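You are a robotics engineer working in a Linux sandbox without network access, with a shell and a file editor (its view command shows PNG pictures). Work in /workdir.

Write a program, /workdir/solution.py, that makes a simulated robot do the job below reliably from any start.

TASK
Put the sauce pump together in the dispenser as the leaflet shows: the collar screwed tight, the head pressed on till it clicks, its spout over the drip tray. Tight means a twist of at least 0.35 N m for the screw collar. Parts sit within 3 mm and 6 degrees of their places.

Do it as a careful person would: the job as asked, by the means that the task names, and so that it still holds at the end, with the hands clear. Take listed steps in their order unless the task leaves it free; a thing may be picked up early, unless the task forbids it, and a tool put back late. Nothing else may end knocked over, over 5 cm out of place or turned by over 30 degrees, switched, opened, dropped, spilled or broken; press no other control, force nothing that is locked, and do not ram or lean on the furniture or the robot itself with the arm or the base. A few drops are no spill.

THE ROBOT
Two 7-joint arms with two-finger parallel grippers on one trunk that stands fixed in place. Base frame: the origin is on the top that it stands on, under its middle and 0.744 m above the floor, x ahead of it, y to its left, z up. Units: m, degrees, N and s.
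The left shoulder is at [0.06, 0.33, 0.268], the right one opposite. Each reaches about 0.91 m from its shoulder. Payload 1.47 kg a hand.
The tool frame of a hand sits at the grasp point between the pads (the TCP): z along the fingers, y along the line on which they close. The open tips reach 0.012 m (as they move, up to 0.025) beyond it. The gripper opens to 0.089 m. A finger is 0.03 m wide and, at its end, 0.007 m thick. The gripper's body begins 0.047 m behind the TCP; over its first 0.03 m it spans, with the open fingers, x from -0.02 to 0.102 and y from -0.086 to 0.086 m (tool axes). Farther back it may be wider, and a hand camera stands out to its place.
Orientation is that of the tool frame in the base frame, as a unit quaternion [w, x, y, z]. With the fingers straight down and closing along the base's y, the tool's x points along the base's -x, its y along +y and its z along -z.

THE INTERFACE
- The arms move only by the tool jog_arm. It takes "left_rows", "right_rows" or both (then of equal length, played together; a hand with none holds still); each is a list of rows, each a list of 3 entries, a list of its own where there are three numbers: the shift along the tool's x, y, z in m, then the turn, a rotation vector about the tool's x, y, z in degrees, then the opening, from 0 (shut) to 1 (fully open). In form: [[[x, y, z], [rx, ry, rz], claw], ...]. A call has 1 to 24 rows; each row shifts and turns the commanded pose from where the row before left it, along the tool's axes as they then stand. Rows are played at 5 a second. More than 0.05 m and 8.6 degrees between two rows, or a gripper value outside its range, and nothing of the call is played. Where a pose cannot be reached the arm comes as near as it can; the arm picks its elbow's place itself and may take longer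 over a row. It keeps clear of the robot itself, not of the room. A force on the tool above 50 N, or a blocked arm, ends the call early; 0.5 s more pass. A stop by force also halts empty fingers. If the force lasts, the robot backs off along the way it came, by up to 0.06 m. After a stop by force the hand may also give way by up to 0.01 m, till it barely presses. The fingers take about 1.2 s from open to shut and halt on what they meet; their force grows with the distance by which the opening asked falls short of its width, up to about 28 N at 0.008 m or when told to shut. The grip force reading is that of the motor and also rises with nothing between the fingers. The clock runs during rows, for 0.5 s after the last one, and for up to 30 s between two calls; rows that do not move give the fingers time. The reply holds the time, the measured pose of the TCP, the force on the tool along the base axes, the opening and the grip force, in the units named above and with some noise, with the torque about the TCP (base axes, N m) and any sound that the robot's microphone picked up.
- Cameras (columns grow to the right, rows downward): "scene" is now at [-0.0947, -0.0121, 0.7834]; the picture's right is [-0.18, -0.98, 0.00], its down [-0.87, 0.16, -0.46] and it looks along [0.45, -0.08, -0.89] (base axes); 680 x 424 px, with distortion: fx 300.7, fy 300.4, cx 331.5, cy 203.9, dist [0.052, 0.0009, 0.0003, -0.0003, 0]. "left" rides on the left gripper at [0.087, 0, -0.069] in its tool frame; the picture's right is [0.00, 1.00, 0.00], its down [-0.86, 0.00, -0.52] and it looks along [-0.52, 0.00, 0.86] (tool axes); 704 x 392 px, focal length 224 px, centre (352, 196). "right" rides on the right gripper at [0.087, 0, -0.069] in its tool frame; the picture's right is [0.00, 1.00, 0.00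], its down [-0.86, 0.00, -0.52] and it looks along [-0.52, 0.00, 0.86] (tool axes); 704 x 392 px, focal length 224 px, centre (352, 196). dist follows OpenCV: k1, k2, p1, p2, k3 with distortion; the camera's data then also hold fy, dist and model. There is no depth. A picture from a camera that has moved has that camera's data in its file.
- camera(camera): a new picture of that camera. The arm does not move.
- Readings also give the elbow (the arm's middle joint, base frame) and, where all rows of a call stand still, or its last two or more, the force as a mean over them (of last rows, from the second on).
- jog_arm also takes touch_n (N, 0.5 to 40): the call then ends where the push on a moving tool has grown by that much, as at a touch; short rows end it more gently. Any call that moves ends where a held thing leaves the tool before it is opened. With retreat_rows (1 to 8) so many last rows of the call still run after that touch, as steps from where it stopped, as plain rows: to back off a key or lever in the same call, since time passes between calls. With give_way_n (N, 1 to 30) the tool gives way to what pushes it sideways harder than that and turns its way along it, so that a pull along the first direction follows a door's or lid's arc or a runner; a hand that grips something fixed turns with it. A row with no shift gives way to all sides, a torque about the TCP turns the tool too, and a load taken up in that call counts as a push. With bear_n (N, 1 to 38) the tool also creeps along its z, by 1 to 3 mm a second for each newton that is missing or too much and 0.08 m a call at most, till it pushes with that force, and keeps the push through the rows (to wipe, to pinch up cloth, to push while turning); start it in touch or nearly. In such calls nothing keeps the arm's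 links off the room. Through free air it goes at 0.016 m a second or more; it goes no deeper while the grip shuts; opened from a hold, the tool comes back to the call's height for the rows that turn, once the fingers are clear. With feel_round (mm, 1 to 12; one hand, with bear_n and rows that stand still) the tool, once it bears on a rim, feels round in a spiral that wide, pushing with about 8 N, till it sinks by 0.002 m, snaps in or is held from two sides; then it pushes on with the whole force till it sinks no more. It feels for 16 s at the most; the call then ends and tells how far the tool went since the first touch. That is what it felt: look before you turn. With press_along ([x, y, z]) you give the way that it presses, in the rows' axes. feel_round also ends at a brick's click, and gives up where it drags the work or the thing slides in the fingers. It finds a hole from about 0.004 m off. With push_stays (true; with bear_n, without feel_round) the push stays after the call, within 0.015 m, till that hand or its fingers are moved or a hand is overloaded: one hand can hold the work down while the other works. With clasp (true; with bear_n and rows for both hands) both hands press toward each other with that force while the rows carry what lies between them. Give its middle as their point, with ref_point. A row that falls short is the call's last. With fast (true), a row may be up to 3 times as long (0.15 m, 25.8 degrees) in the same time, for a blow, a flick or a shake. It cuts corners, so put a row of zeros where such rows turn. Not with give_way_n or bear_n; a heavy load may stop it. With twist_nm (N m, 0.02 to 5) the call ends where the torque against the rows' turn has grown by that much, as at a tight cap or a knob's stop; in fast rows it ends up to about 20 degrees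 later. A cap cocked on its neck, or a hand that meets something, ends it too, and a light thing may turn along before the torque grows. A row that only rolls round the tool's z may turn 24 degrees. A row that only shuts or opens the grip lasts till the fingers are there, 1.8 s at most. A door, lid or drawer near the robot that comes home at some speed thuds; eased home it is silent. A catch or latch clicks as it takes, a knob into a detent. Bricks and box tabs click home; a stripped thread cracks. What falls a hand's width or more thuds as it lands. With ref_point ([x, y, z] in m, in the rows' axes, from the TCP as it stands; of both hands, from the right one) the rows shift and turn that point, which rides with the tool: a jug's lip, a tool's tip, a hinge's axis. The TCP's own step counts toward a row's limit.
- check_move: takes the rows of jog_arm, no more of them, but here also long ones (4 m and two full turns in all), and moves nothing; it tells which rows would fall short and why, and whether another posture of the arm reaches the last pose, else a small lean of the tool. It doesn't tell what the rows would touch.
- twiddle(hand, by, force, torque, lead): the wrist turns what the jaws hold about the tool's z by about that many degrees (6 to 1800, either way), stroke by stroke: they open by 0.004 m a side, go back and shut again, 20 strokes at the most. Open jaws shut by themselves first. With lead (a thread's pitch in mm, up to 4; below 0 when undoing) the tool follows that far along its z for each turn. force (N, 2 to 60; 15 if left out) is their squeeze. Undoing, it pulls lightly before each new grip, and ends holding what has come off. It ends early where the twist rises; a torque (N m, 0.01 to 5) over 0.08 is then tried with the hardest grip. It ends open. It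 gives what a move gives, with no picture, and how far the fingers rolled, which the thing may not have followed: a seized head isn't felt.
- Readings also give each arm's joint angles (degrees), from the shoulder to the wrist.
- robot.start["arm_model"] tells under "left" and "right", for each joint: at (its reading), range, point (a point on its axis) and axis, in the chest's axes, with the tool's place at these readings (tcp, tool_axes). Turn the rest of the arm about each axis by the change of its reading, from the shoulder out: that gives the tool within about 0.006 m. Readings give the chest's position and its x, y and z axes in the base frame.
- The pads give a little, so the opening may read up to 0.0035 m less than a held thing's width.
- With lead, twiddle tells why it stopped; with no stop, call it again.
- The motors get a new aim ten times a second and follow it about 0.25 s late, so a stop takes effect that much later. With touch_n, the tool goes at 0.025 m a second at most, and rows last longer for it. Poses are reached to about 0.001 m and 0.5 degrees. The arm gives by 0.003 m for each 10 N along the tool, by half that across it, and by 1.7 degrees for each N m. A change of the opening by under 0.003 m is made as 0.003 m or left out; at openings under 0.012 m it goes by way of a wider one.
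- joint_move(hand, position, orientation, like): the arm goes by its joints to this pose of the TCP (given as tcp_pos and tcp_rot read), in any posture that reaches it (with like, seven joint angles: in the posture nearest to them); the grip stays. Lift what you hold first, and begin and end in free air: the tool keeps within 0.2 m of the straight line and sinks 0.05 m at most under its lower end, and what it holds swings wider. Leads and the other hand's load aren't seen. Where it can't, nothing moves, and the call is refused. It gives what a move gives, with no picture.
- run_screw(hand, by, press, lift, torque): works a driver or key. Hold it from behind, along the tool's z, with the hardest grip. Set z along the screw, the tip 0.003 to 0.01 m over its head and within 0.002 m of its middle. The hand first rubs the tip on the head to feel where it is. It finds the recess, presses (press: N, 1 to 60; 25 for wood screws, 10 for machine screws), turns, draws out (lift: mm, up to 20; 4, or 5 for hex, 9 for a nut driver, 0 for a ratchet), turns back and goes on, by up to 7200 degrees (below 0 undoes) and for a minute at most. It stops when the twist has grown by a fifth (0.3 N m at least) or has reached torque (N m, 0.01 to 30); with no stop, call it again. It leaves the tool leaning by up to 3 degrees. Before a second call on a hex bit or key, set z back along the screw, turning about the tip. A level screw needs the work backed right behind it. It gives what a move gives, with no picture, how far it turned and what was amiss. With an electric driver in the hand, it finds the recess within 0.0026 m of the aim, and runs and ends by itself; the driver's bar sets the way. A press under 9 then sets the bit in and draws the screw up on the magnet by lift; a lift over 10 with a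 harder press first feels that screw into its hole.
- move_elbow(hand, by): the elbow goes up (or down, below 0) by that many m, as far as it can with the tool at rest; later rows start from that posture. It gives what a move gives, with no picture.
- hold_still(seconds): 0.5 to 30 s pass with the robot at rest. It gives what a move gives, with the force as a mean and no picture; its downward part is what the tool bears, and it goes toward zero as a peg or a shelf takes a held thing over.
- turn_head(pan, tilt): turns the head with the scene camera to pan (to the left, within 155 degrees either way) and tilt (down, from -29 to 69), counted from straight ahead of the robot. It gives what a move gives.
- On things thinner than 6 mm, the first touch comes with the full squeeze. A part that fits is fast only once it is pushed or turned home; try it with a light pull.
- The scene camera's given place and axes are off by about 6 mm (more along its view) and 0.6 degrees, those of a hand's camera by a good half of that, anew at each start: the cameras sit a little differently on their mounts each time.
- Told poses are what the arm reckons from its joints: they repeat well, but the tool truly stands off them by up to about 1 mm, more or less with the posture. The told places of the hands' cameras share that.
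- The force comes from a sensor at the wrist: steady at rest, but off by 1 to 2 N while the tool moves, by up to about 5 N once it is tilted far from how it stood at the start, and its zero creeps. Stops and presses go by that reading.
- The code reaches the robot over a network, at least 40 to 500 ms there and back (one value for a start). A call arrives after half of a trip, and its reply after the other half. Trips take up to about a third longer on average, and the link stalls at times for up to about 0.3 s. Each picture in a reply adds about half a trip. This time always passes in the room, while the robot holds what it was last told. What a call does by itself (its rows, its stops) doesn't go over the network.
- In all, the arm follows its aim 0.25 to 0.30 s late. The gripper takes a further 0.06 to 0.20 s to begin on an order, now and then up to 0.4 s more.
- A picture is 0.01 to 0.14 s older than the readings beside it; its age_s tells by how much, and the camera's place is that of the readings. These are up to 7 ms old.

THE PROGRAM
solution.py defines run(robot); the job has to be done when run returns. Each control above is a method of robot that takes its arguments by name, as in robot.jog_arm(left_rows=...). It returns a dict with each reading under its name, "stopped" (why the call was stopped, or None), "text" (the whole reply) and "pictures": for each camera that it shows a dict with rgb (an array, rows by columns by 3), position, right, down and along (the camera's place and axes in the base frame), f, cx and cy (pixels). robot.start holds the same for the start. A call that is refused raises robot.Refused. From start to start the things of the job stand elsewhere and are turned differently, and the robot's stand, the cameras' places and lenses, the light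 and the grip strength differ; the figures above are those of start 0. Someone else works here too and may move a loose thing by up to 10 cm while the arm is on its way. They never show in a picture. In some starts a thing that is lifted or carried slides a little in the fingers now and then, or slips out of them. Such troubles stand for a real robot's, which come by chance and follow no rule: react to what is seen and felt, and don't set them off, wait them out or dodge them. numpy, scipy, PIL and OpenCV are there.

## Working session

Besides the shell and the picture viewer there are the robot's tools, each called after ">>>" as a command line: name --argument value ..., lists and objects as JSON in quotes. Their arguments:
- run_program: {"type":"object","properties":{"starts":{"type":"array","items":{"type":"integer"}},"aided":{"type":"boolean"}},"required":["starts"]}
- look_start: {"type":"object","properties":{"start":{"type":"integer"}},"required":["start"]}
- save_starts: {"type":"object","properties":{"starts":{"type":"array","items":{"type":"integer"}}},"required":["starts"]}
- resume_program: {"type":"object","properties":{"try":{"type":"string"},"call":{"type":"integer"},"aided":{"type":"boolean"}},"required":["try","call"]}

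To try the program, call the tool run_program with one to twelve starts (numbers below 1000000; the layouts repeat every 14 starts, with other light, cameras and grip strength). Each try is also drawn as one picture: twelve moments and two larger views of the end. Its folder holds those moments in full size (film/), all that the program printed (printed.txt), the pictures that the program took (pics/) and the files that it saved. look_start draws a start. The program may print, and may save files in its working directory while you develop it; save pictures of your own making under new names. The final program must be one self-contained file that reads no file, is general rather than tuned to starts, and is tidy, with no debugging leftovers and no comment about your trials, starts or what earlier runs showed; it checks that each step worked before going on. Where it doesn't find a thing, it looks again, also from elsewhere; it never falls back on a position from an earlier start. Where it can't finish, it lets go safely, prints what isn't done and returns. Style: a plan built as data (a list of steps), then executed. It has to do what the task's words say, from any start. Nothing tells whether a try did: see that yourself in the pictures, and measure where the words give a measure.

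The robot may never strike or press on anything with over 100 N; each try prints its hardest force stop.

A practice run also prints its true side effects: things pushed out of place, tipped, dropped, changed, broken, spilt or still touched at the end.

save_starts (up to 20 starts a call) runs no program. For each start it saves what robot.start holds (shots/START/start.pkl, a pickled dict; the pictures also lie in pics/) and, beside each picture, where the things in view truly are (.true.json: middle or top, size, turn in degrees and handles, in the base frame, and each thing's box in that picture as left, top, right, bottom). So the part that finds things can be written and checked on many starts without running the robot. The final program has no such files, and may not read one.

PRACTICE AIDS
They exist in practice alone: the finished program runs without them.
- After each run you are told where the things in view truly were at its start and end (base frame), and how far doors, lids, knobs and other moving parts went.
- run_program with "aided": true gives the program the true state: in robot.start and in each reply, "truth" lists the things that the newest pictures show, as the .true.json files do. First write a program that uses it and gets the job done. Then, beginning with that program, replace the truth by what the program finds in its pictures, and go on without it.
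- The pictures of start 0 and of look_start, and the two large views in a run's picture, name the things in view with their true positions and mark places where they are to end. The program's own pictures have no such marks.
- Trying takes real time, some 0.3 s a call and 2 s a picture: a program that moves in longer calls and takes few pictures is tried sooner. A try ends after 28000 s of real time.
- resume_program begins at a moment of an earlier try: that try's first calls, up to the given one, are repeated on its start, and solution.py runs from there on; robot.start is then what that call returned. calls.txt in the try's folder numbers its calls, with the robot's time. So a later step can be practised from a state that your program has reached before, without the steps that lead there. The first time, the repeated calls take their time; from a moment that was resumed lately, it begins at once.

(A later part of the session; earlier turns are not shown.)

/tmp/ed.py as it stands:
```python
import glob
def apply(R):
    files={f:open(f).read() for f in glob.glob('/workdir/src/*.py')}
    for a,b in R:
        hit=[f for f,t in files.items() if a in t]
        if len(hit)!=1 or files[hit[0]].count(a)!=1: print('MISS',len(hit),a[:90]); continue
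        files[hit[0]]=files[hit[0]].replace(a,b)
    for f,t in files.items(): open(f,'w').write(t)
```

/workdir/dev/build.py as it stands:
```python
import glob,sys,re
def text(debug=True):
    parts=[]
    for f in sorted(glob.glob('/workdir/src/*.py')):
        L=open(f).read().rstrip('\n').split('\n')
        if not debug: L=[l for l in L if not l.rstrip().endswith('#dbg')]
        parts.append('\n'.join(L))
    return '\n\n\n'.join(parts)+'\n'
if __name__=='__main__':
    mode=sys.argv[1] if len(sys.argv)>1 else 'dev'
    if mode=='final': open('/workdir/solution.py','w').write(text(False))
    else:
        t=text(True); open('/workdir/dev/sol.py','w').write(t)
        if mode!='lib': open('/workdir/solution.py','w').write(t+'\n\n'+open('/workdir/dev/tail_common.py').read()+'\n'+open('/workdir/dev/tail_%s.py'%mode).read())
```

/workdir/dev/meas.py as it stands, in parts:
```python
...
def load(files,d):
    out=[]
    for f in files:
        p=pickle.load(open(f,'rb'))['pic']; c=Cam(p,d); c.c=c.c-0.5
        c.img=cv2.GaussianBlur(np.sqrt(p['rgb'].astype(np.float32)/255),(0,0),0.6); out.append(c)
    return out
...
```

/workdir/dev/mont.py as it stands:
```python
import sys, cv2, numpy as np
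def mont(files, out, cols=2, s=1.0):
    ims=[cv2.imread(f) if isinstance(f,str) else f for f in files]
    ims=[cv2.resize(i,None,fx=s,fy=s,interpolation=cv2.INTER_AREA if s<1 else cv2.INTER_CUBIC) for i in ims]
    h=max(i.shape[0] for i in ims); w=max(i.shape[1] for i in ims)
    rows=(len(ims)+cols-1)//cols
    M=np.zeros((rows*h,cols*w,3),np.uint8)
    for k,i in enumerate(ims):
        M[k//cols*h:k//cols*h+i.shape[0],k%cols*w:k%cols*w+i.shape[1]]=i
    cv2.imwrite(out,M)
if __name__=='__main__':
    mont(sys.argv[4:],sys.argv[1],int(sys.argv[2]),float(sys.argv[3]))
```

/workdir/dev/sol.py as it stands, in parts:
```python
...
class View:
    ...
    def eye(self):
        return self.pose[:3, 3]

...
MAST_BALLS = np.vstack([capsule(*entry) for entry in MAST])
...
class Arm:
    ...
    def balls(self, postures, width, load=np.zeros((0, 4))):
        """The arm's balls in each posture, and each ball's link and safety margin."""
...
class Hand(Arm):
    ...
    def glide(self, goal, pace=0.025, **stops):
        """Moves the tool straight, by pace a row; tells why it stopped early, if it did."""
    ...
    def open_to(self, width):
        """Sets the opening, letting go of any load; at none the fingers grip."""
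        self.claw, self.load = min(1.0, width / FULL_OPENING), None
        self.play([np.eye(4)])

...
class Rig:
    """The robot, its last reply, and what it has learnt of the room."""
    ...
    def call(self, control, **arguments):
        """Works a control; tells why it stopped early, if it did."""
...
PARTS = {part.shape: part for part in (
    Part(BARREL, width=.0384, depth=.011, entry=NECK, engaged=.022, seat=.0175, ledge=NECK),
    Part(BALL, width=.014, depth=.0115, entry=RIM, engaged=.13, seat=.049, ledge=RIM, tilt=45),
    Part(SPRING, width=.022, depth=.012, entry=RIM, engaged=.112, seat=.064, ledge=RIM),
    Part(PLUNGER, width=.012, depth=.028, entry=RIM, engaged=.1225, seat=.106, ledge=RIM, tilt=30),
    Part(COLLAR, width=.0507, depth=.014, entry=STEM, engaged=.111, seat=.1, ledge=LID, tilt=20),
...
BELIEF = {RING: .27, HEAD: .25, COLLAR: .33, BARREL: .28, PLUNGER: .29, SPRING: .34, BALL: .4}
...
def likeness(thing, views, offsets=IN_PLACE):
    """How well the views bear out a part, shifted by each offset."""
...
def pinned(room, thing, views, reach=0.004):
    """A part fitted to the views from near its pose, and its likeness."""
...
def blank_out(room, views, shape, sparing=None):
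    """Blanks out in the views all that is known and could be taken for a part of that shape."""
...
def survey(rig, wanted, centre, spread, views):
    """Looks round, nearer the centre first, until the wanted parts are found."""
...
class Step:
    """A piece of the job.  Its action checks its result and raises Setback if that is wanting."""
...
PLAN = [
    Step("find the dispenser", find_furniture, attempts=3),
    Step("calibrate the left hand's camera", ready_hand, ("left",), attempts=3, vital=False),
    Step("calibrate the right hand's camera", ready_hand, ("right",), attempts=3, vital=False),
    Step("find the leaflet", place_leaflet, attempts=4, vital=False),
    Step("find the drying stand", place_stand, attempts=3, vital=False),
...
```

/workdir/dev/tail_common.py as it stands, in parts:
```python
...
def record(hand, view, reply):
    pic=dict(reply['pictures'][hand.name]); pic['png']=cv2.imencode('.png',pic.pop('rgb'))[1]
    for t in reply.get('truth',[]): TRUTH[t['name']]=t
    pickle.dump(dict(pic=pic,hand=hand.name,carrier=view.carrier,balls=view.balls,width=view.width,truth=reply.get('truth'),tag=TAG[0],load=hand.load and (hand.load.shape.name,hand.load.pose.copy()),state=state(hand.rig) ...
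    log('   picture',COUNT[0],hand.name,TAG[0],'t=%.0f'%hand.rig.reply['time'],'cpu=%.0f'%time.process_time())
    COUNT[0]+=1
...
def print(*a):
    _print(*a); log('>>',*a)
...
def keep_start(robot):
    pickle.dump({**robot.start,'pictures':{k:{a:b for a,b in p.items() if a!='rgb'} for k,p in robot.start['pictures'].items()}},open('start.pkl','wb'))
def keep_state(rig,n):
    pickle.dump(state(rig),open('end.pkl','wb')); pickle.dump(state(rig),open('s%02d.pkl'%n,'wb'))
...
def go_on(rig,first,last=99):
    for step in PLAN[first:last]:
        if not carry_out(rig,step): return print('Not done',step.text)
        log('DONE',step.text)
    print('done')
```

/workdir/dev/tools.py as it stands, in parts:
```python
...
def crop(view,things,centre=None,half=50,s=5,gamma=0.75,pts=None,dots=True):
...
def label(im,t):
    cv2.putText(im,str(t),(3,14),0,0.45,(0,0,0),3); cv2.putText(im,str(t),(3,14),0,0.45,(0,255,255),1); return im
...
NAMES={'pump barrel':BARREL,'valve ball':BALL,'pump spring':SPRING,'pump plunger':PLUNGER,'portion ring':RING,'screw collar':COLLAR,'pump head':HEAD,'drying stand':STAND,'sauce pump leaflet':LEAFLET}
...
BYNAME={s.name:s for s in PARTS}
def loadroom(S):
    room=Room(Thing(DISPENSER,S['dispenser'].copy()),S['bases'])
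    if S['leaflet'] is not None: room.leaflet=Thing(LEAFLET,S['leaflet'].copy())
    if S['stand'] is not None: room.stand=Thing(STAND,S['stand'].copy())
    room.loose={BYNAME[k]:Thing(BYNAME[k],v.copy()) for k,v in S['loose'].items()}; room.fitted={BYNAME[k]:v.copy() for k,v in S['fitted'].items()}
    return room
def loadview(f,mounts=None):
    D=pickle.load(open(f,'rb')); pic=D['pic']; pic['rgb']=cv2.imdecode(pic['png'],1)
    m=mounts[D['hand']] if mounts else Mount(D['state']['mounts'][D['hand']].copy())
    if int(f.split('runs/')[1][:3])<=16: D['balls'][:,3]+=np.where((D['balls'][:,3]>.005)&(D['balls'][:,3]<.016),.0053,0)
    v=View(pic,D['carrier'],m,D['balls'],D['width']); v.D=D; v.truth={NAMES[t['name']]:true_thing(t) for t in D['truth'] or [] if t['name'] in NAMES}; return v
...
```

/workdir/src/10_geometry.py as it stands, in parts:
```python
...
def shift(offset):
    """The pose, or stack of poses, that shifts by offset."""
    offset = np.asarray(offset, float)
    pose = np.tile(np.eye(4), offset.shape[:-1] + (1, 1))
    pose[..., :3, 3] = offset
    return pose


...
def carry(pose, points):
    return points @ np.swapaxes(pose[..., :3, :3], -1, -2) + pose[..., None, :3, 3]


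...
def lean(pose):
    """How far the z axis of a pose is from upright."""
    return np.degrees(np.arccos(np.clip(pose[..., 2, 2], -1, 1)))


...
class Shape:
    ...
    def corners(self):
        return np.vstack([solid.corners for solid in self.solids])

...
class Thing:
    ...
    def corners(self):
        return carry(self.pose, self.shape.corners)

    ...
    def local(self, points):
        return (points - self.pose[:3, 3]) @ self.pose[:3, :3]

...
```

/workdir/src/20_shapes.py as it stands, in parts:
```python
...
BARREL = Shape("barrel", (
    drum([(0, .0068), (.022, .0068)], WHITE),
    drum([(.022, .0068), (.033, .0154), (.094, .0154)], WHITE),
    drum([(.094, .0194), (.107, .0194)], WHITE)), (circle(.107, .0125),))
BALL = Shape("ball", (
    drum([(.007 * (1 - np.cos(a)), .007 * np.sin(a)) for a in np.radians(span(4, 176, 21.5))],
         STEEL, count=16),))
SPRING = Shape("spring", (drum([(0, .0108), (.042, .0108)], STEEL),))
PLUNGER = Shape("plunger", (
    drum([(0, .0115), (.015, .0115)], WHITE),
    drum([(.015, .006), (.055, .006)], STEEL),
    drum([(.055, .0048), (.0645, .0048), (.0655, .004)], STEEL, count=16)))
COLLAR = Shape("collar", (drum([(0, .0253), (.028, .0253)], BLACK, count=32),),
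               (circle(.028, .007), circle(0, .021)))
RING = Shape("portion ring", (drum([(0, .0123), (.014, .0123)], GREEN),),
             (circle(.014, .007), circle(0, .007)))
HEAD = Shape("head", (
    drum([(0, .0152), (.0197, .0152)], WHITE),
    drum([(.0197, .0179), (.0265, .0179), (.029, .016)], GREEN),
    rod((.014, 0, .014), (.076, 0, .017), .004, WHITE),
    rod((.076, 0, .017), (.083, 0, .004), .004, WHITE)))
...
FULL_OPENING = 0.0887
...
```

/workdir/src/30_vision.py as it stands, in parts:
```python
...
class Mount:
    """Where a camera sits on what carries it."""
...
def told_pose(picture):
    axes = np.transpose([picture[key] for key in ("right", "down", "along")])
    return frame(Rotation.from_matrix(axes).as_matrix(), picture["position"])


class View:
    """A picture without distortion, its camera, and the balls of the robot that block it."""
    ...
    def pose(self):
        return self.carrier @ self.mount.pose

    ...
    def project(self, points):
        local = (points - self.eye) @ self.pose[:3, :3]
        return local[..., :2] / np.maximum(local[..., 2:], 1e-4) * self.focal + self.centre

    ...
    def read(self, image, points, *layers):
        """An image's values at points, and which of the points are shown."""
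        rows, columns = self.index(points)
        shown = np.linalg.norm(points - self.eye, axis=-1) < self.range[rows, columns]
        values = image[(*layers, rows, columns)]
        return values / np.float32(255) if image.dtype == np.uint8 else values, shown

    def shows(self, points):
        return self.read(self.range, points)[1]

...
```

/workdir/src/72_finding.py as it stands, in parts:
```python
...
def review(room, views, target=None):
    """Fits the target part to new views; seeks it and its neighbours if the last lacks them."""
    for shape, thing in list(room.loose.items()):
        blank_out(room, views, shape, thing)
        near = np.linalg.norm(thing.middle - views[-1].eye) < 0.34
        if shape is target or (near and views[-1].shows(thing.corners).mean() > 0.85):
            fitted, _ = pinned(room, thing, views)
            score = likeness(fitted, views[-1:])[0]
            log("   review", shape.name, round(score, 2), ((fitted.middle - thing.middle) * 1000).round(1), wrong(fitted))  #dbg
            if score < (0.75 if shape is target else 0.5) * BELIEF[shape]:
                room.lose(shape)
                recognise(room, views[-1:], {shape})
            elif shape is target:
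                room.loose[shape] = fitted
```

```bash
cd /workdir; cat > /tmp/e2.py <<'E'
import sys; sys.path.insert(0,'/tmp')
from ed import apply
apply([
('''            wanted = wanted - set(room.loose)
            if not wanted:
''','''            if wanted <= set(room.loose):
'''),
])
E
python /tmp/e2.py; cat > dev/t81.py <<'E'
# neighbour review: scores of parts that truly are in place vs not, by distance
from tools import *
from multiprocessing import Pool
def job(d):
    out=[]
    for f in sorted(glob.glob(d+'/v???.pkl')):
        D=pickle.load(open(f,'rb'))
        if D['load'] or not D['state']['loose'] or D['tag'].startswith(('over','grip')): continue
        v=loadview(f); room=loadroom(D['state'])
        if not (D['tag'].startswith('pick') or abs(D['carrier'][2,3]-room.top-.21)<.004): continue
        for shape,thing in room.loose.items():
            dist=np.linalg.norm(thing.middle-v.eye)
            if dist>.4: continue
            blank_out(room,[v],shape,thing)
            if v.shows(thing.corners).mean()<=.85: continue
            fitted,_=pinned(room,thing,[v]); sc=likeness(fitted,[v])[0]/BELIEF[shape]
            t=v.truth.get(shape); err=np.linalg.norm((t.middle-thing.middle)[:2]) if t else -1
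            out.append((shape.name,dist,sc,err,f))
    return out
if __name__=='__main__':
    R=sum(Pool(2).map(job,sorted(glob.glob('/workdir/runs/04[23]_start*')+glob.glob('/workdir/runs/037_start*')),1),[])
    pickle.dump(R,open('/tmp/t81.pkl','wb'))
    for n in sorted({r[0] for r in R}):
        for lo,hi in ((0,.25),(.25,.34),(.34,.4)):
            ok=np.array([r[2] for r in R if r[0]==n and lo<r[1]<=hi and 0<=r[3]<.006]); no=[round(r[2],2) for r in R if r[0]==n and lo<r[1]<=hi and (r[3]>.02 or r[3]<0)]
            print(n,lo,hi,len(ok),np.sort(ok)[:6].round(2),'moved',sorted(map(float,no))[-8:])
E
cd dev; time python t81.py
```

```text
ball 0 0.25 84 [1.18 1.21 1.22 1.27 1.28 1.29] moved []
ball 0.25 0.34 20 [1.09 1.1  1.12 1.14 1.18 1.25] moved []
ball 0.34 0.4 7 [0.99 1.05 1.12 1.18 1.2  1.28] moved []
barrel 0 0.25 56 [1.36 1.45 1.46 1.47 1.47 1.48] moved []
barrel 0.25 0.34 23 [1.7  1.71 1.73 1.74 1.76 1.8 ] moved []
barrel 0.34 0.4 0 [] moved []
collar 0 0.25 91 [1.37 1.41 1.44 1.44 1.45 1.45] moved [0.18, 0.21, 0.21, 0.23]
collar 0.25 0.34 36 [1.2  1.32 1.44 1.44 1.46 1.54] moved []
collar 0.34 0.4 24 [1.53 1.53 1.6  1.6  1.61 1.63] moved []
head 0 0.25 95 [0.92 0.94 1.05 1.1  1.57 1.61] moved [0.0, 0.0, 0.0, 1.26, 1.53, 1.67, 1.78, 1.79]
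head 0.25 0.34 46 [1.49 1.66 1.71 1.71 1.73 1.73] moved []
head 0.34 0.4 14 [1.5  1.57 1.57 1.61 1.65 1.72] moved []
plunger 0 0.25 105 [1.22 1.23 1.26 1.27 1.3  1.3 ] moved [0.41]
plunger 0.25 0.34 35 [1.25 1.25 1.33 1.34 1.34 1.35] moved []
plunger 0.34 0.4 8 [0.92 1.33 1.34 1.38 1.4  1.42] moved []
portion ring 0 0.25 108 [1.7  1.81 1.83 1.84 1.85 1.88] moved [0.0]
portion ring 0.25 0.34 57 [1.88 1.92 1.92 1.98 1.99 2.  ] moved []
portion ring 0.34 0.4 28 [1.61 1.67 1.78 1.84 1.86 1.89] moved []
spring 0 0.25 116 [1.35 1.39 1.4  1.41 1.45 1.47] moved [0.05]
spring 0.25 0.34 27 [1.29 1.34 1.35 1.39 1.4  1.42] moved []
spring 0.34 0.4 12 [1.08 1.23 1.38 1.43 1.45 1.5 ] moved []
real	0m42.329s
user	1m16.242s
sys	0m4.360s
```

```bash
cd /workdir; sed -i 's/views\[-1\].eye) < 0.34/views[-1].eye) < 0.4/' src/72_finding.py; cat > dev/t82.py <<'E'
# replay of the surveys (first and later ones) on recorded views
from tools import *
from multiprocessing import Pool
class Out(Exception): pass
def err(t,T):
    for n,x in T.items():
        if NAMES.get(n) is t.shape:
            lo,hi=t.shape.corners.min(0),t.shape.corners.max(0); mid=carry(t.pose,((lo+hi)/2)[None])[0]
            if t.shape is HEAD: mid=carry(t.pose,np.array([[.0345,0,.0145]]))[0]
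            return round(float(np.linalg.norm(mid-x['centre']))*1000,1),int(lean(t.pose)),x['tilt']
def job(d):
    F=sorted(glob.glob(d+'/v???.pkl')); D=[pickle.load(open(f,'rb')) for f in F]; out=[]; groups=[]
    n=sum(x['tag']=='survey' for x in D)
    if n: groups.append((list(range(n)),True))
    cur=[]
    for k in range(n,len(D)):
        x=D[k]; top=x['state']['dispenser'][2,3]-.003
        missing=set(BYNAME)-set(x['state']['loose'])-set(x['state']['fitted'])
        if missing and not x['load'] and abs(x['carrier'][2,3]-top-.21)<.004: cur.append(k)
        elif cur: groups.append((cur,False)); cur=[]
    for g,first in groups:
        t0=time.process_time()
        S=pickle.load(open(d+'/s02.pkl','rb')) if first else D[g[0]]['state']
        room=loadroom(S); mounts={k:Mount(v) for k,v in S['mounts'].items()}
        if first: room.loose={}
        wanted=set(PARTS)-set(room.loose)-set(room.fitted)
        if not first: room.lost={s:room.dispenser.middle for s in wanted}
        V=[loadview(F[k],mounts) for k in g]; T={}
        for v in V:
            for t in v.D['truth']: T[t['name']]=t
        views=V[:6] if first else []; rest=V[len(views):]
        def look(*a):
            if not rest: raise Out()
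            return rest.pop(0)
        sol.look_at=look
        class R: pass
        rig=R(); rig.room=room; rig.ready=[]
        try: sol.survey(rig,wanted,room.dispenser.middle,.1,views); res='ok'
        except Out: res='MORE'
        except Setback: res='FAIL'
        E={s.name:err(room.loose[s],T) if s in room.loose else None for s in wanted}
        if first: E={k:e for k,e in E.items() if not e or e[0]>3 or (k!='ball' and abs(e[1]-e[2])>10)}
        print(d[-12:],'first' if first else g[0],res,len(views),'/',len(V),E,'%.0fs'%(time.process_time()-t0),flush=True)
if __name__=='__main__':
    Pool(2).map(job,sorted(sum((glob.glob('/workdir/runs/%s_start*'%a) for a in sys.argv[1:]),[])),1)
E
cd dev; time timeout 570 python t82.py 042 043
```

```text
042_start253 first ok 8 / 8 {} 15s
042_start252 first ok 8 / 8 {'barrel': (4.4, 0, 0), 'collar': (3.2, 0, 0)} 31s
042_start255 first ok 7 / 7 {'head': (3.1, 0, 0)} 12s
042_start257 first ok 6 / 6 {'ball': (3.6, 0, 0)} 10s
042_start254 first ok 9 / 9 {'head': (3.1, 0, 0)} 43s
042_start258 first ok 8 / 8 {} 21s
042_start259 first ok 7 / 7 {} 19s
042_start261 first ok 7 / 7 {} 16s
042_start262 first ok 6 / 6 {} 15s
042_start262 24 ok 4 / 4 {'plunger': (1.3, 97, 98)} 10s
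042_start262 32 ok 3 / 3 {'plunger': (1.9, 97, 98)} 6s
042_start262 48 ok 1 / 1 {'collar': (1.1, 0, 0)} 1s
042_start260 first ok 11 / 11 {'barrel': (3.2, 0, 0)} 55s
042_start265 first ok 7 / 7 {} 17s
043_start262 first ok 6 / 6 {} 10s
042_start264 first ok 10 / 10 {} 30s
043_start262 29 ok 1 / 1 {'collar': (0.9, 0, 0)} 1s
043_start266 first ok 7 / 7 {} 14s
043_start267 first ok 8 / 8 {} 30s
043_start266 18 FAIL 16 / 16 {'ball': None} 17s
043_start269 first ok 7 / 7 {} 13s
043_start268 first ok 8 / 8 {} 29s
043_start268 46 ok 1 / 1 {'head': (2.7, 0, 0)} 3s
043_start270 first ok 7 / 7 {} 21s
043_start269 50 FAIL 16 / 16 {'head': None} 47s
043_start271 first ok 6 / 6 {} 10s
043_start269 69 ok 2 / 2 {'head': (1.8, 81, 81)} 7s
043_start269 81 ok 2 / 2 {'head': (1.8, 0, 0)} 7s
043_start272 first ok 9 / 9 {} 24s
043_start272 22 ok 16 / 16 {'spring': (11.0, 90, 90)} 36s
043_start269 93 FAIL 16 / 16 {'head': None} 50s
043_start273 first ok 7 / 7 {} 17s
043_start273 20 ok 2 / 2 {'spring': (0.8, 90, 90)} 3s
043_start274 first ok 9 / 9 {} 33s
043_start269 112 FAIL 16 / 16 {'head': None} 54s
043_start275 first ok 6 / 6 {} 12s
043_start275 42 ok 2 / 2 {'head': (1.1, 180, 180)} 6s
043_start275 46 ok 2 / 48 {'head': (0.9, 180, 180)} 4s
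043_start276 first ok 7 / 7 {} 16s
043_start269 131 FAIL 16 / 16 {'head': None} 49s
043_start269 152 FAIL 16 / 16 {'head': None} 52s
real	7m51.997s
user	14m22.874s
sys	0m1.087s
```

```bash
cd /workdir/dev; cat > t83.py <<'E'
from tools import *
d='/workdir/runs/043_start269'; I=[]
for k in (47,50,51,52,66,68,69,90,93,94,95,112):
    v=loadview(d+'/v%03d.pkl'%k); t=[t for t in v.D['truth'] if t['name']=='pump head']; room=loadroom(v.D['state'])
    print(k,v.D['tag'],[(room.dispenser.local(np.array(x['centre'])).round(3),x['tilt']) for x in t], list(v.D['state']['fitted'])[-1])
    c=v.project(np.array(t[0]['centre']) if t else room.dispenser.middle)
    I.append(label(crop(v,[],c,50,3),k))
cv2.imwrite('/workdir/v/a.png',np.vstack([np.hstack(I[k:k+4]) for k in (0,4,8)]))
E
python t83.py; cat ../runs/043_start269/printed.txt
```

```text
47 check head [(array([0.028, 0.003, 0.144]), 78)] portion ring
50 check head [(array([0.029, 0.002, 0.144]), 78)] portion ring
51 check head [(array([0.029, 0.002, 0.144]), 78)] portion ring
52 check head [(array([0.029, 0.002, 0.144]), 78)] portion ring
66 check head [(array([-0.081, -0.192,  0.01 ]), 81)] portion ring
68 check head [(array([-0.082, -0.192,  0.01 ]), 81)] portion ring
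69 check head [(array([-0.082, -0.191,  0.01 ]), 81)] portion ring
90 check head [(array([-0.02 ,  0.017,  0.144]), 82)] portion ring
93 check head [(array([-0.02 ,  0.015,  0.144]), 82)] portion ring
94 check head [(array([-0.02 ,  0.015,  0.144]), 82)] portion ring
95 check head [(array([-0.02 ,  0.015,  0.144]), 82)] portion ring
112 check head [(array([-0.02 ,  0.017,  0.144]), 82)] portion ring
Trying to press the head on till it clicks: the head does not show on the pump.
Parking the left arm: there is no free way for the left arm.
Trying to press the head on till it clicks: I cannot find the head.
Trying to press the head on till it clicks: the head does not show on the pump.
Trying to press the head on till it clicks: the head does not show on the pump.
Trying to press the head on till it clicks: I cannot find the head.
Trying to press the head on till it clicks: I cannot find the head.
Trying to press the head on till it clicks: I cannot find the head.
Trying to press the head on till it clicks: there is no free way for the left arm.
Trying to press the head on till it clicks: I cannot find the head.
Trying to press the head on till it clicks: I cannot find the head.
Not done: press the head on till it clicks; point the spout over the drip tray; take the hands clear.
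```

View /workdir/v/a.png

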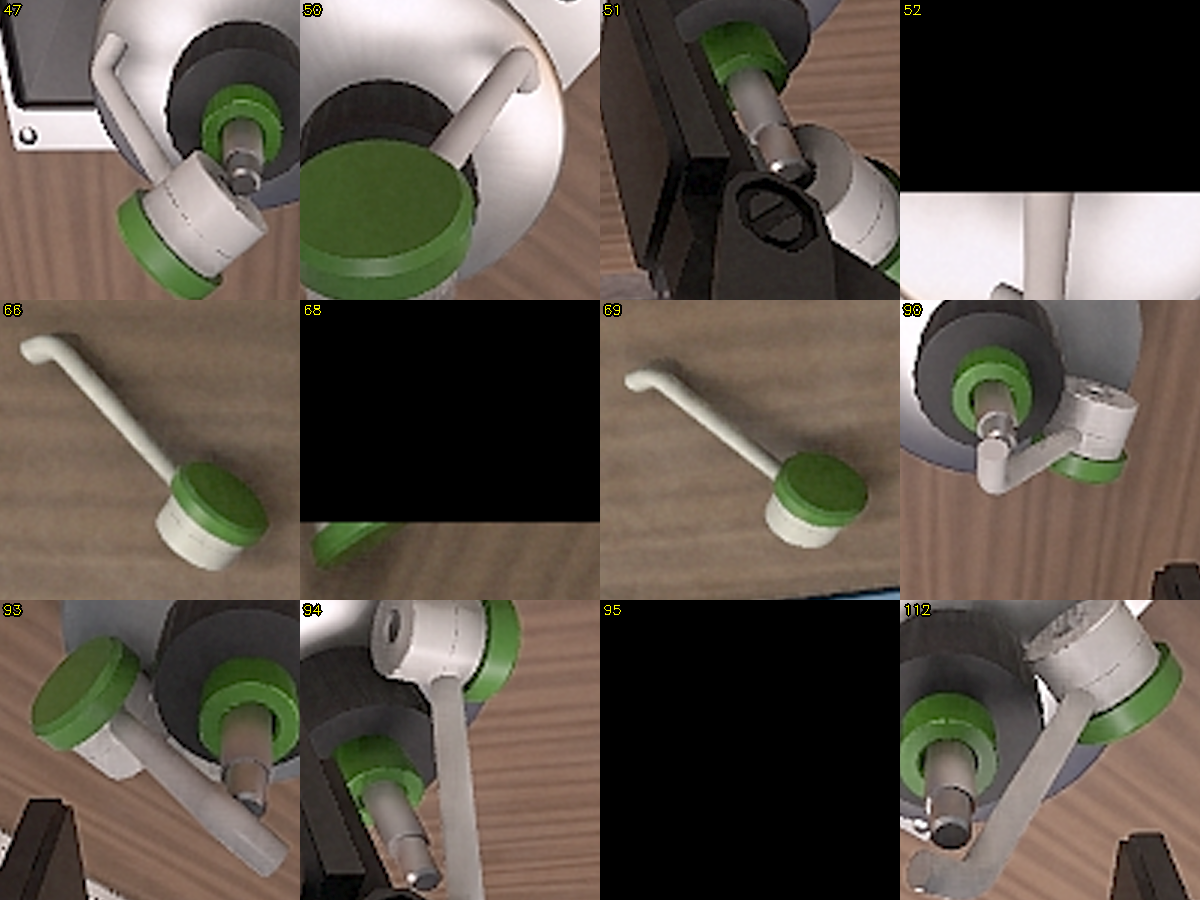

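```bash
cd /workdir; cat > dev/tail_res.py <<'E'
def run(robot):
    import json
    D=pickle.load(open('/workdir/shots/308/start.pkl','rb'))
    class R: pass
    r=R(); r.start=D; keep_start(r); rig=Rig(r); rig.robot=robot; rig.call('hold_still',seconds=0.5)
    for h in rig.hands: h.claw=min(1,h.width/FULL_OPENING); h.perch=h.pose[:3,3]
    h=rig.hands[0]; h.glide(shift(.1*Z)@h.pose); h.open_to(FULL_OPENING); h.perch=h.pose[:3,3]
    p=D['pictures']['scene']; balls=np.vstack([MAST_BALLS[MAST_BALLS[:,2]<.6]]+[a.balls(np.array(D[a.name+'_joint angles']),FULL_OPENING)[0] for a in rig.hands])
    rig.overview=lambda:View(p,told_pose(p),Mount(np.eye(4)),balls+[0,0,0,.008])
    robot.start["head pan, tilt"]=D["head pan, tilt"]
    go_on(rig,0,6); room=rig.room
    for s in (BARREL,BALL,SPRING): room.fitted[s]=shift(PARTS[s].seat*Z); room.loose.pop(s,None)
    room.loose.pop(PLUNGER,None); room.lost={PLUNGER:np.array([.2,-.37,.1])}
    room.loose[RING]=Thing(RING,shift((.243,-.406,room.top)))
    keep_state(rig,2)
    go_on(rig,9)
_find=find_parts
def find_some(rig):
    room=rig.room; views,room.views=room.views,[]
    survey(rig,{HEAD,COLLAR},room.dispenser.middle,.3,views)
PLAN[5]=Step('find',find_some)
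E
python dev/build.py res
```

```text
(no output)
```

>>> save_starts --starts '[308]'

```text
shots/308: start.pkl, pics/000_scene.true.json, pics/000_right.true.json, pics/000_left.true.json
```

>>> resume_program --try "051_start308" --call 139 --aided true

```text
start 308: the program ran to its end; ended at 628 s after 275 calls; force stops 0; side effects: none; picture: runs/053_start308/film.png
truly, at the start (base frame, m): pump barrel middle [0.212, 0.294, 0.049], turned 155.0 degrees; valve ball middle [0.214, -0.119, 0.01], turned 26.0 degrees; pump spring middle [0.304, -0.215, 0.017], turned -61.0 degrees; pump plunger middle [0.199, -0.37, 0.028], turned -49.0 degrees; portion ring middle [0.243, -0.406, 0.003], turned 4.0 degrees; screw collar middle [0.441, -0.43, 0.01], turned 79.0 degrees; pump head middle [0.349, -0.343, 0.01], turned 7.0 degrees; sauce pump leaflet middle [0.6, -0.043, 0.128], turned -82.0 degrees
truly, at the end (base frame, m): portion ring middle [0.308, -0.079, 0.133], turned 59.0 degrees; screw collar middle [0.308, -0.079, 0.112], turned -34.0 degrees; pump head middle [0.275, -0.088, 0.172], turned -74.0 degrees
done
Trying to slide the portion ring onto the stem: the portion ring has slipped out of the fingers.
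done
```

```bash
cd /workdir; grep -E "sought|review|errand|DONE|>>|lost" runs/053_start308/log.txt | cut -c1-170 | head -50; cat > dev/t84.py <<'E'
from tools import *
d='/workdir/runs/043_start269'
L=open(d+'/log.txt').read().split('\n')
k=[i for i,l in enumerate(L) if 'Parking' in l][0]
print('\n'.join(l[:160] for l in L[:k+5] if 'travel left' in l)[-900:]); print('\n'.join(l[:160] for l in L[k-8:k+8]))
E
python dev/t84.py; grep -l "Parking" runs/0[345]*/printed.txt
```

```text
DONE find the dispenser
DONE calibrate the left hand's camera
DONE calibrate the right hand's camera
DONE find the leaflet
DONE find the drying stand
   sought head 0 0.49 [ 0.3456 -0.3097  0.0085]
   sought collar 0 0.53 [ 0.4421 -0.4315  0.0079]
   sought collar 0 0.53 [ 0.4421 -0.4315  0.0079]
   review head 0.47 [-2.5  2.3 -0. ] ('err', [-1.7, 1.3, -1.5], 'lean 0.0/0', 'yaw 0')
   sought collar 0 0.57 [ 0.4411 -0.4305  0.0079]
DONE find
>> done
   review head 0.49 [-0.4  2.7 -0. ] ('err', [0.4, 1.7, -1.5], 'lean 0.0/0', 'yaw -0')
   review collar 0.59 [ 1.3  1.  -0. ] ('err', [1.4, 0.5, -2.1], 'lean 0.0/0', '')
   review portion ring 0.0 [-0.1 -0.   0. ] ('err', [-75.1, 124.0, -2.1], 'lean 0.0/0', '')
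   sought portion ring 0 0.61 [ 0.3187 -0.5299  0.0009]
   sought plunger 97 0.3 [ 0.2888 -0.4182  0.003 ]
   review head 0.56 [-0.3  1.6 -0. ] ('err', [0.4, 0.6, -1.6], 'lean 0.0/0', 'yaw -0')
   sought plunger 97 0.4 [ 0.2903 -0.4171  0.0029]
errand plunger right True 9.8 tilt 30 lean 98 [ -91.   61.   70.  112.  -18.  110. -133.] [ 41.   7.  -0. 111.   6.  91.  10.]
   review plunger 0.33 [-1.7  0.3  0.1] ('err', [-1.3, 1.2, -1.0], 'lean 97.7/98', '')
   review plunger 0.36 [-0.1  0.2 -0. ] ('err', [-1.4, 1.4, -1.0], 'lean 97.7/98', '')
DONE push the plunger into the barrel
errand collar right True 2.5 tilt 0 lean 0 [-15.  -6.   0. 141.   0.  45.  30.] [ 45. -23.  -0. 138.   0.  65.  16.]
   review head 0.43 [-2.   2.8  0.7] ('err', [-1.1, 1.8, -0.8], 'lean 0.0/0', 'yaw 0')
   review collar 0.53 [1.  1.1 0.7] ('err', [1.0, 0.7, -1.4], 'lean 0.0/0', '')
   review portion ring 0.53 [-1.  -0.3  0.8] ('err', [-0.3, -0.2, -1.3], 'lean 0.0/0', '')
   review collar 0.56 [-0.3 -0.2  0. ] ('err', [0.7, 0.4, -1.4], 'lean 0.0/0', '')
   review portion ring 0.51 [-0.8 -0.1  0.7] ('err', [-0.1, -0.0, -1.4], 'lean 0.0/0', '')
DONE screw the collar tight on the neck
errand portion ring right True 3.2 tilt 0 lean 0 [-38. -18.  -0. 155.   0.  44.  22.] [ 45. -22.  -0. 139.   0.  63.  31.]
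   review portion ring 0.59 [-0.1 -0.1  1.3] ('err', [0.6, -0.0, -0.8], 'lean 0.0/0', '')
   review portion ring 0.59 [-0.2 -0.1 -0.1] ('err', [0.4, -0.2, -0.9], 'lean 0.0/0', '')
   lost at [ 0.3175 -0.5294  0.1016] stopped in row 4 (right hand): the held thing left the tool; the commanded pose is now the measured one 0.0
>> Trying to slide the portion ring onto the stem: the portion ring has slipped out of the fingers.
   sought portion ring 0 0.59 [ 0.3184 -0.531   0.0022]
errand portion ring right True 3.0 tilt 0 lean 0 [-38. -18.  -0. 154.   0.  44.  52.] [ 45. -22.  -0. 139.   0.  63.  31.]
   review head 0.41 [-0.7  3.   1.3] ('err', [0.0, 2.0, -0.2], 'lean 0.0/0', 'yaw -0')
   review portion ring 0.59 [ 0.  -0.6  0. ] ('err', [0.4, -0.6, -0.8], 'lean 0.0/0', '')
   review portion ring 0.53 [ 0.1  0.  -0. ] ('err', [0.5, -0.6, -0.8], 'lean 0.0/0', '')
DONE slide the portion ring onto the stem
errand head left True 1.5 tilt 0 lean 0 [ 66.  57.   0.  47.  -0.  77. -18.] [  59.    1.   -0.  114.   -0.   65. -107.]
   review head 0.51 [-1.3  1.6  0.8] ('err', [-0.5, 0.6, -0.7], 'lean 0.0/0', 'yaw -0')
   review head 0.51 [ 0.1  0.2 -0. ] ('err', [-0.4, 0.8, -0.7], 'lean 0.0/0', 'yaw -0')
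DONE press the head on till it clicks
DONE point the spout over the drip tray
DONE take the hands clear
>> done
50.   0. 120. -76.] [ 1.8 -0.3 -2.6  0.4  0.8 -0.3 -0.2] None
   travel left [32. 19. -1. 68.  0. 94. 28.] [ 3.3  0.3 -4.4 -0.4  1.3  0.4 -0.6] None
   travel left [ 43.  27.  -0.  85.  -0.  68. 133.] [ 1.5  0.2 -1.8 -0.2  0.8  0.3 -0.4] None
   travel left [ 32.  19.  -1.  67.   0.  94. 132.] [ 0.7 -0.1 -1.1  0.2  0.6 -0.1 -0.3] None
   travel left [ 20.  10.   0.  50.   0. 120. 132.] [ 5.3 -0.8 -7.1  1.2  1.6 -0.8 -1. ] None
   travel left [ 30.  10.  -4.  80.   1.  90. 129.] [-0.7 -0.   0.7  0.1  0.1 -0.1 -0. ] None
   travel left [ 35.  11.  -0. 109.  -0.  61. 125.] [-1.6  0.1  1.7 -0.3 -0.1  0.3  0.3] None
   travel left [ 37.  10.   1.  79.  -0.  90. 126.] [-1.9 -0.2  2.4  0.2 -0.5 -0.   0.6] None
   travel left [ 40.  10.   0.  50.   0. 120. 126.] [-3.6 -0.4  4.7  0.4 -0.7 -0.3  0.4] None
   travel left [ 20.  10.   0.  50.   0. 120. 126.] [ 3.3  0.1 -4.5 -0.1  1.1  0.1 -0.9] None
   sought head 0 0.07 [ 0.306  -0.06    0.0034]
   sought head 82 0.0 [0.837 0.015 0.006]
   travel left [ 20.  10.   0.  50.   0. 120. 126.] [ 3.3  0.1 -4.5 -0.1  1.1  0.1 -0.9] None
   travel right [ 39.   4.   3. 118.  -0.  59. -93.] [-1.1  0.2  1.1 -0.3 -0.2  0.3  0.1] None
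   travel right [  68.    3.    0.  118.   -0.   59. -112.] [-2.3  0.2  2.5 -0.3 -0.4  0.4  0.4] None
   picture 64 right check head t=566 cpu=113
   sought head 0 0.07 [ 0.306  -0.06    0.0034]
   sought head 82 0.0 [0.837 0.015 0.006]
>> Parking the left arm: there is no free way for the left arm.
   travel right [ 57.  15.   0. 103.  -0.  62.  57.] [-1.1  0.2  1.1 -0.2 -0.2  0.1 -0.1] None
   picture 65 right check head t=578 cpu=120
>> Trying to press the head on till it clicks: I cannot find the head.
   travel right [ 58.  -7.   1.  86.  -0. 101.  57.] [-3.3 -0.4  2.8  0.5  0.5 -0.5 -0.3] None
   travel right [ 60. -30.   0.  70.   0. 140.  57.] [-4.4  0.2  1.3 -0.3  1.   0.3 -2.2] None
   travel left [ 31.  24.  13.  56.  -9. 101. 122.] [ 0.5  0.2 -0.5 -0.3 -0.1  0.3  0.1] None
   travel left [ 39.  39.  30.  63. -18.  83. 119.] [-0.6  0.3  1.2 -0.1 -0.9  0.2  0.3] None
runs/030_start171/printed.txt
runs/033_start171/printed.txt
runs/033_start173/printed.txt
runs/035_start174/printed.txt
runs/042_start257/printed.txt
runs/043_start269/printed.txt
runs/043_start271/printed.txt
runs/051_start311/printed.txt
```

```bash
cd /workdir; sed -i "s/'cpu=%.0f'%time.process_time())/'cpu=%.0f'%time.process_time(),'rss=%d'%(__import__('resource').getrusage(0).ru_maxrss\/1e3))/" dev/tail_common.py; python dev/build.py main; cat dev/tail_main.py; python -c "import solution"; cp -r src /tmp/src_ctx10_b
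```

```text
(no output)
```

>>> run_program --starts '[312,313,314,315,316,317,318,319,320,321,322,325]' --aided true

```text
start 312: the program ran to its end; ended at 548 s after 315 calls; force stops 0; side effects: none; picture: runs/054_start312/film.png
truly, at the start (base frame, m): pump barrel middle [0.281, -0.149, 0.046], turned 128.0 degrees; valve ball middle [0.396, 0.025, -0.001], turned 69.0 degrees; pump spring middle [0.419, -0.243, 0.013], turned -110.0 degrees; pump plunger middle [0.668, -0.075, 0.025], turned -165.0 degrees; portion ring middle [0.692, -0.199, -0.001], turned -39.0 degrees; screw collar middle [0.553, -0.333, 0.006], turned -47.0 degrees; pump head middle [0.684, -0.321, 0.007], turned 21.0 degrees; sauce pump leaflet middle [0.437, 0.156, 0.125], turned -5.0 degrees; drying stand middle [0.248, -0.063, 0.023], turned -11.0 degrees
truly, at the end (base frame, m): pump barrel middle [0.496, -0.075, 0.066], turned 146.0 degrees; valve ball middle [0.496, -0.075, 0.051], turned 52.0 degrees; pump spring middle [0.495, -0.074, 0.08], turned -91.0 degrees; pump plunger middle [0.496, -0.075, 0.134], turned -161.0 degrees; portion ring middle [0.496, -0.074, 0.13], turned -23.0 degrees; screw collar middle [0.496, -0.074, 0.109], turned 144.0 degrees; pump head middle [0.489, -0.109, 0.169], turned -10.0 degrees
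The pump is put together.

start 313: the program ran to its end; ended at 569 s after 332 calls; force stops 0; side effects: none; picture: runs/054_start313/film.png
truly, at the start (base frame, m): pump barrel middle [0.77, 0.054, 0.049], turned -138.0 degrees; pump spring middle [0.657, 0.1, 0.017], turned 137.0 degrees; pump plunger middle [0.317, 0.311, 0.028], turned 123.0 degrees; portion ring middle [0.371, 0.109, 0.003], turned 8.0 degrees; screw collar middle [0.429, 0.353, 0.01], turned -113.0 degrees; pump head middle [0.229, 0.135, 0.01], turned -35.0 degrees; sauce pump leaflet middle [0.505, -0.102, 0.128], turned -171.0 degrees
truly, at the end (base frame, m): pump plunger middle [0.519, 0.131, 0.137], turned 107.0 degrees; portion ring middle [0.519, 0.131, 0.133], turned -3.0 degrees; screw collar middle [0.519, 0.131, 0.112], turned 86.0 degrees; pump head middle [0.511, 0.164, 0.173], turned -166.0 degrees; sauce pump leaflet middle [0.505, -0.102, 0.128], turned -171.0 degrees
Parking the left arm: the left arm was stopped on its way: refused: it found no way there; nothing moved.
The pump is put together.

start 314: the program ran to its end; ended at 603 s after 374 calls; force stops 0; side effects: none; picture: runs/054_start314/film.png
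truly, at the start (base frame, m): pump barrel middle [0.584, 0.22, 0.046], turned 135.0 degrees; valve ball middle [0.647, 0.403, 0.0], turned 126.0 degrees; pump spring middle [0.205, 0.223, 0.003], turned 53.0 degrees; pump plunger middle [0.12, 0.097, 0.025], turned -47.0 degrees; portion ring middle [0.359, 0.318, 0.0], turned -147.0 degrees; screw collar middle [0.06, -0.16, 0.007], turned 30.0 degrees; pump head middle [0.026, 0.133, 0.007], turned -106.0 degrees; sauce pump leaflet middle [0.573, -0.039, 0.125], turned -127.0 degrees; drying stand middle [0.523, 0.291, 0.024], turned -147.0 degrees
truly, at the end (base frame, m): pump plunger middle [0.336, 0.128, 0.134], turned -75.0 degrees; portion ring middle [0.336, 0.128, 0.131], turned -144.0 degrees; screw collar middle [0.336, 0.129, 0.11], turned -109.0 degrees; pump head middle [0.317, 0.157, 0.17], turned -147.0 degrees
The pump is put together.

start 315: the program ran to its end; ended at 601 s after 363 calls; force stops 0; side effects: none; picture: runs/054_start315/film.png
truly, at the start (base frame, m): pump barrel middle [0.799, 0.279, 0.048], turned -146.0 degrees; valve ball middle [0.471, 0.263, 0.001], turned -62.0 degrees; pump spring middle [0.353, 0.217, 0.005], turned 163.0 degrees; pump plunger middle [0.384, 0.238, 0.027], turned 92.0 degrees; portion ring middle [0.312, 0.284, 0.001], turned 119.0 degrees; screw collar middle [0.185, 0.148, 0.008], turned -128.0 degrees; pump head middle [0.18, -0.028, 0.009], turned -109.0 degrees; sauce pump leaflet middle [0.545, -0.144, 0.127], turned -167.0 degrees; drying stand middle [0.641, 0.166, 0.025], turned -168.0 degrees
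truly, at the end (base frame, m): portion ring middle [0.409, 0.08, 0.132], turned 87.0 degrees; screw collar middle [0.409, 0.079, 0.111], turned 27.0 degrees; pump head middle [0.401, 0.113, 0.171], turned -167.0 degrees; sauce pump leaflet middle [0.545, -0.144, 0.127], turned -167.0 degrees
The pump is put together.

start 316: the program ran to its end; ended at 639 s after 395 calls; force stops 0; side effects: none; picture: runs/054_start316/film.png
truly, at the start (base frame, m): pump barrel middle [0.201, -0.155, 0.056], turned 37.0 degrees; valve ball middle [0.456, -0.175, 0.001], turned -16.0 degrees; pump spring middle [0.514, -0.263, 0.015], turned 38.0 degrees; pump plunger middle [0.822, -0.258, 0.027], turned -100.0 degrees; portion ring middle [0.627, -0.277, 0.001], turned -7.0 degrees; screw collar middle [0.753, -0.276, 0.008], turned 163.0 degrees; pump head middle [0.776, -0.119, 0.009], turned -163.0 degrees; sauce pump leaflet middle [0.707, 0.183, 0.127], turned -18.0 degrees; drying stand middle [0.299, -0.165, 0.025], turned 9.0 degrees
truly, at the end (base frame, m): pump barrel middle [0.576, -0.083, 0.068], turned -66.0 degrees; valve ball middle [0.576, -0.083, 0.053], turned -14.0 degrees; portion ring middle [0.576, -0.082, 0.132], turned 16.0 degrees; screw collar middle [0.576, -0.082, 0.111], turned -8.0 degrees; pump head middle [0.571, -0.117, 0.171], turned -8.0 degrees
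Trying to put the barrel into the dispenser's neck: the barrel has slipped out of the fingers.
The pump is put together.

start 317: the program ran to its end; ended at 607 s after 347 calls; force stops 0; side effects: none; picture: runs/054_start317/film.png
truly, at the start (base frame, m): pump barrel middle [0.306, 0.258, 0.061], turned 32.0 degrees; valve ball middle [0.366, 0.43, 0.007], turned -65.0 degrees; pump spring middle [0.451, 0.276, 0.021], turned -69.0 degrees; pump plunger middle [-0.099, -0.116, 0.032], turned -71.0 degrees; portion ring middle [0.064, 0.221, 0.007], turned -55.0 degrees; screw collar middle [0.203, 0.35, 0.014], turned 158.0 degrees; pump head middle [0.125, -0.02, 0.014], turned 31.0 degrees; sauce pump leaflet middle [0.501, 0.031, 0.132], turned -139.0 degrees; drying stand middle [0.39, 0.318, 0.031], turned -130.0 degrees
truly, at the end (base frame, m): pump barrel middle [0.244, 0.145, 0.073], turned 40.0 degrees; valve ball middle [0.244, 0.145, 0.058], turned -162.0 degrees; pump spring middle [0.244, 0.145, 0.088], turned -109.0 degrees; portion ring middle [0.245, 0.145, 0.138], turned -144.0 degrees; screw collar middle [0.244, 0.145, 0.117], turned -59.0 degrees; pump head middle [0.22, 0.168, 0.176], turned -133.0 degrees
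The pump is put together.

start 318: the program ran to its end; ended at 541 s after 338 calls; force stops 0; side effects: none; picture: runs/054_start318/film.png
truly, at the start (base frame, m): pump barrel middle [0.141, -0.22, 0.051], turned -19.0 degrees; pump spring middle [0.236, 0.133, 0.018], turned 12.0 degrees; pump plunger middle [0.107, -0.079, 0.03], turned 105.0 degrees; portion ring middle [0.294, -0.325, 0.004], turned 12.0 degrees; screw collar middle [0.4, -0.23, 0.011], turned 149.0 degrees; pump head middle [0.471, -0.393, 0.012], turned -32.0 degrees; sauce pump leaflet middle [0.508, 0.052, 0.13], turned -42.0 degrees
truly, at the end (base frame, m): portion ring middle [0.283, -0.098, 0.135], turned 4.0 degrees; screw collar middle [0.282, -0.098, 0.114], turned -31.0 degrees; pump head middle [0.255, -0.119, 0.174], turned -52.0 degrees; sauce pump leaflet middle [0.508, 0.052, 0.13], turned -42.0 degrees
The pump is put together.

start 319: the program ran to its end; ended at 529 s after 326 calls; force stops 1, the hardest at 50 N; side effects: none; picture: runs/054_start319/film.png
truly, at the start (base frame, m): pump barrel middle [0.287, 0.002, 0.047], turned -97.0 degrees; valve ball middle [0.299, -0.304, 0.001], turned -156.0 degrees; pump spring middle [0.231, 0.102, 0.015], turned -81.0 degrees; pump plunger middle [0.127, -0.08, 0.026], turned -142.0 degrees; portion ring middle [0.426, -0.388, 0.001], turned -168.0 degrees; screw collar middle [0.472, -0.226, 0.008], turned 68.0 degrees; pump head middle [0.532, -0.495, 0.008], turned 146.0 degrees; sauce pump leaflet middle [0.594, -0.027, 0.126], turned -38.0 degrees; drying stand middle [0.154, 0.019, 0.025], turned -54.0 degrees
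truly, at the end (base frame, m): portion ring middle [0.326, -0.159, 0.132], turned -116.0 degrees; screw collar middle [0.326, -0.159, 0.111], turned -113.0 degrees; pump head middle [0.299, -0.179, 0.171], turned -54.0 degrees
The pump is put together.

start 320: the program ran to its end; ended at 801 s after 462 calls; force stops 0; side effects: none; picture: runs/054_start320/film.png
truly, at the start (base frame, m): pump barrel middle [0.09, -0.003, 0.048], turned -29.0 degrees; valve ball middle [0.236, -0.017, 0.001], turned -74.0 degrees; pump spring middle [-0.002, -0.201, 0.015], turned 68.0 degrees; pump plunger middle [0.047, -0.559, 0.027], turned -129.0 degrees; portion ring middle [0.233, -0.474, 0.001], turned 162.0 degrees; screw collar middle [0.259, -0.56, 0.008], turned -141.0 degrees; pump head middle [0.186, -0.68, 0.009], turned 143.0 degrees; sauce pump leaflet middle [0.393, -0.275, 0.127], turned -92.0 degrees; drying stand middle [0.172, -0.02, 0.025], turned -93.0 degrees
truly, at the end (base frame, m): pump plunger middle [0.195, -0.266, 0.135], turned -12.0 degrees; portion ring middle [0.195, -0.265, 0.132], turned -126.0 degrees; screw collar middle [0.195, -0.266, 0.111], turned 31.0 degrees; pump head middle [0.16, -0.264, 0.171], turned -92.0 degrees
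The pump is put together.

start 321: the program ran to its end; ended at 462 s after 316 calls; force stops 0; side effects: none; picture: runs/054_start321/film.png
truly, at the start (base frame, m): pump barrel middle [0.168, 0.122, 0.044], turned -39.0 degrees; valve ball middle [0.174, 0.05, -0.003], turned 60.0 degrees; pump spring middle [0.006, -0.121, 0.011], turned 86.0 degrees; pump plunger middle [0.403, -0.206, 0.023], turned 142.0 degrees; portion ring middle [0.079, -0.219, -0.003], turned -134.0 degrees; screw collar middle [0.241, -0.297, 0.004], turned 124.0 degrees; pump head middle [0.395, -0.327, 0.005], turned 16.0 degrees; sauce pump leaflet middle [0.491, 0.01, 0.123], turned -59.0 degrees
truly, at the end (base frame, m): portion ring middle [0.266, -0.09, 0.128], turned 117.0 degrees; screw collar middle [0.265, -0.09, 0.107], turned -54.0 degrees; pump head middle [0.239, -0.113, 0.167], turned -49.0 degrees; sauce pump leaflet middle [0.491, 0.01, 0.123], turned -59.0 degrees
The pump is put together.

start 322: the program ran to its end; ended at 496 s after 337 calls; force stops 0; side effects: none; picture: runs/054_start322/film.png
truly, at the start (base frame, m): pump barrel middle [0.212, 0.294, 0.049], turned 155.0 degrees; valve ball middle [0.214, -0.119, 0.01], turned 26.0 degrees; pump spring middle [0.304, -0.215, 0.017], turned -61.0 degrees; pump plunger middle [0.199, -0.37, 0.028], turned -49.0 degrees; portion ring middle [0.243, -0.406, 0.003], turned 4.0 degrees; screw collar middle [0.441, -0.43, 0.01], turned 79.0 degrees; pump head middle [0.349, -0.343, 0.01], turned 7.0 degrees; sauce pump leaflet middle [0.6, -0.043, 0.128], turned -82.0 degrees; drying stand middle [0.213, 0.149, 0.027], turned -75.0 degrees
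truly, at the end (base frame, m): portion ring middle [0.308, -0.079, 0.133], turned 139.0 degrees; screw collar middle [0.308, -0.079, 0.112], turned -65.0 degrees; pump head middle [0.275, -0.088, 0.172], turned -75.0 degrees
The pump is put together.

start 325: the program ran to its end; ended at 518 s after 326 calls; force stops 0; side effects: none; picture: runs/054_start325/film.png
truly, at the start (base frame, m): pump barrel middle [0.252, -0.211, 0.044], turned -60.0 degrees; pump spring middle [0.551, -0.18, 0.011], turned 118.0 degrees; pump plunger middle [0.47, -0.092, 0.023], turned -166.0 degrees; portion ring middle [0.419, -0.477, -0.003], turned -17.0 degrees; screw collar middle [0.327, -0.387, 0.004], turned 115.0 degrees; pump head middle [0.652, -0.255, 0.005], turned 124.0 degrees; sauce pump leaflet middle [0.545, 0.081, 0.123], turned -41.0 degrees; drying stand middle [0.19, -0.088, 0.021], turned -37.0 degrees
truly, at the end (base frame, m): pump barrel middle [0.407, -0.206, 0.064], turned -37.0 degrees; valve ball middle [0.407, -0.206, 0.048], turned -94.0 degrees; portion ring middle [0.407, -0.206, 0.128], turned 36.0 degrees; screw collar middle [0.407, -0.206, 0.107], turned -79.0 degrees; pump head middle [0.386, -0.235, 0.167], turned -36.0 degrees
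The pump is put together.
```

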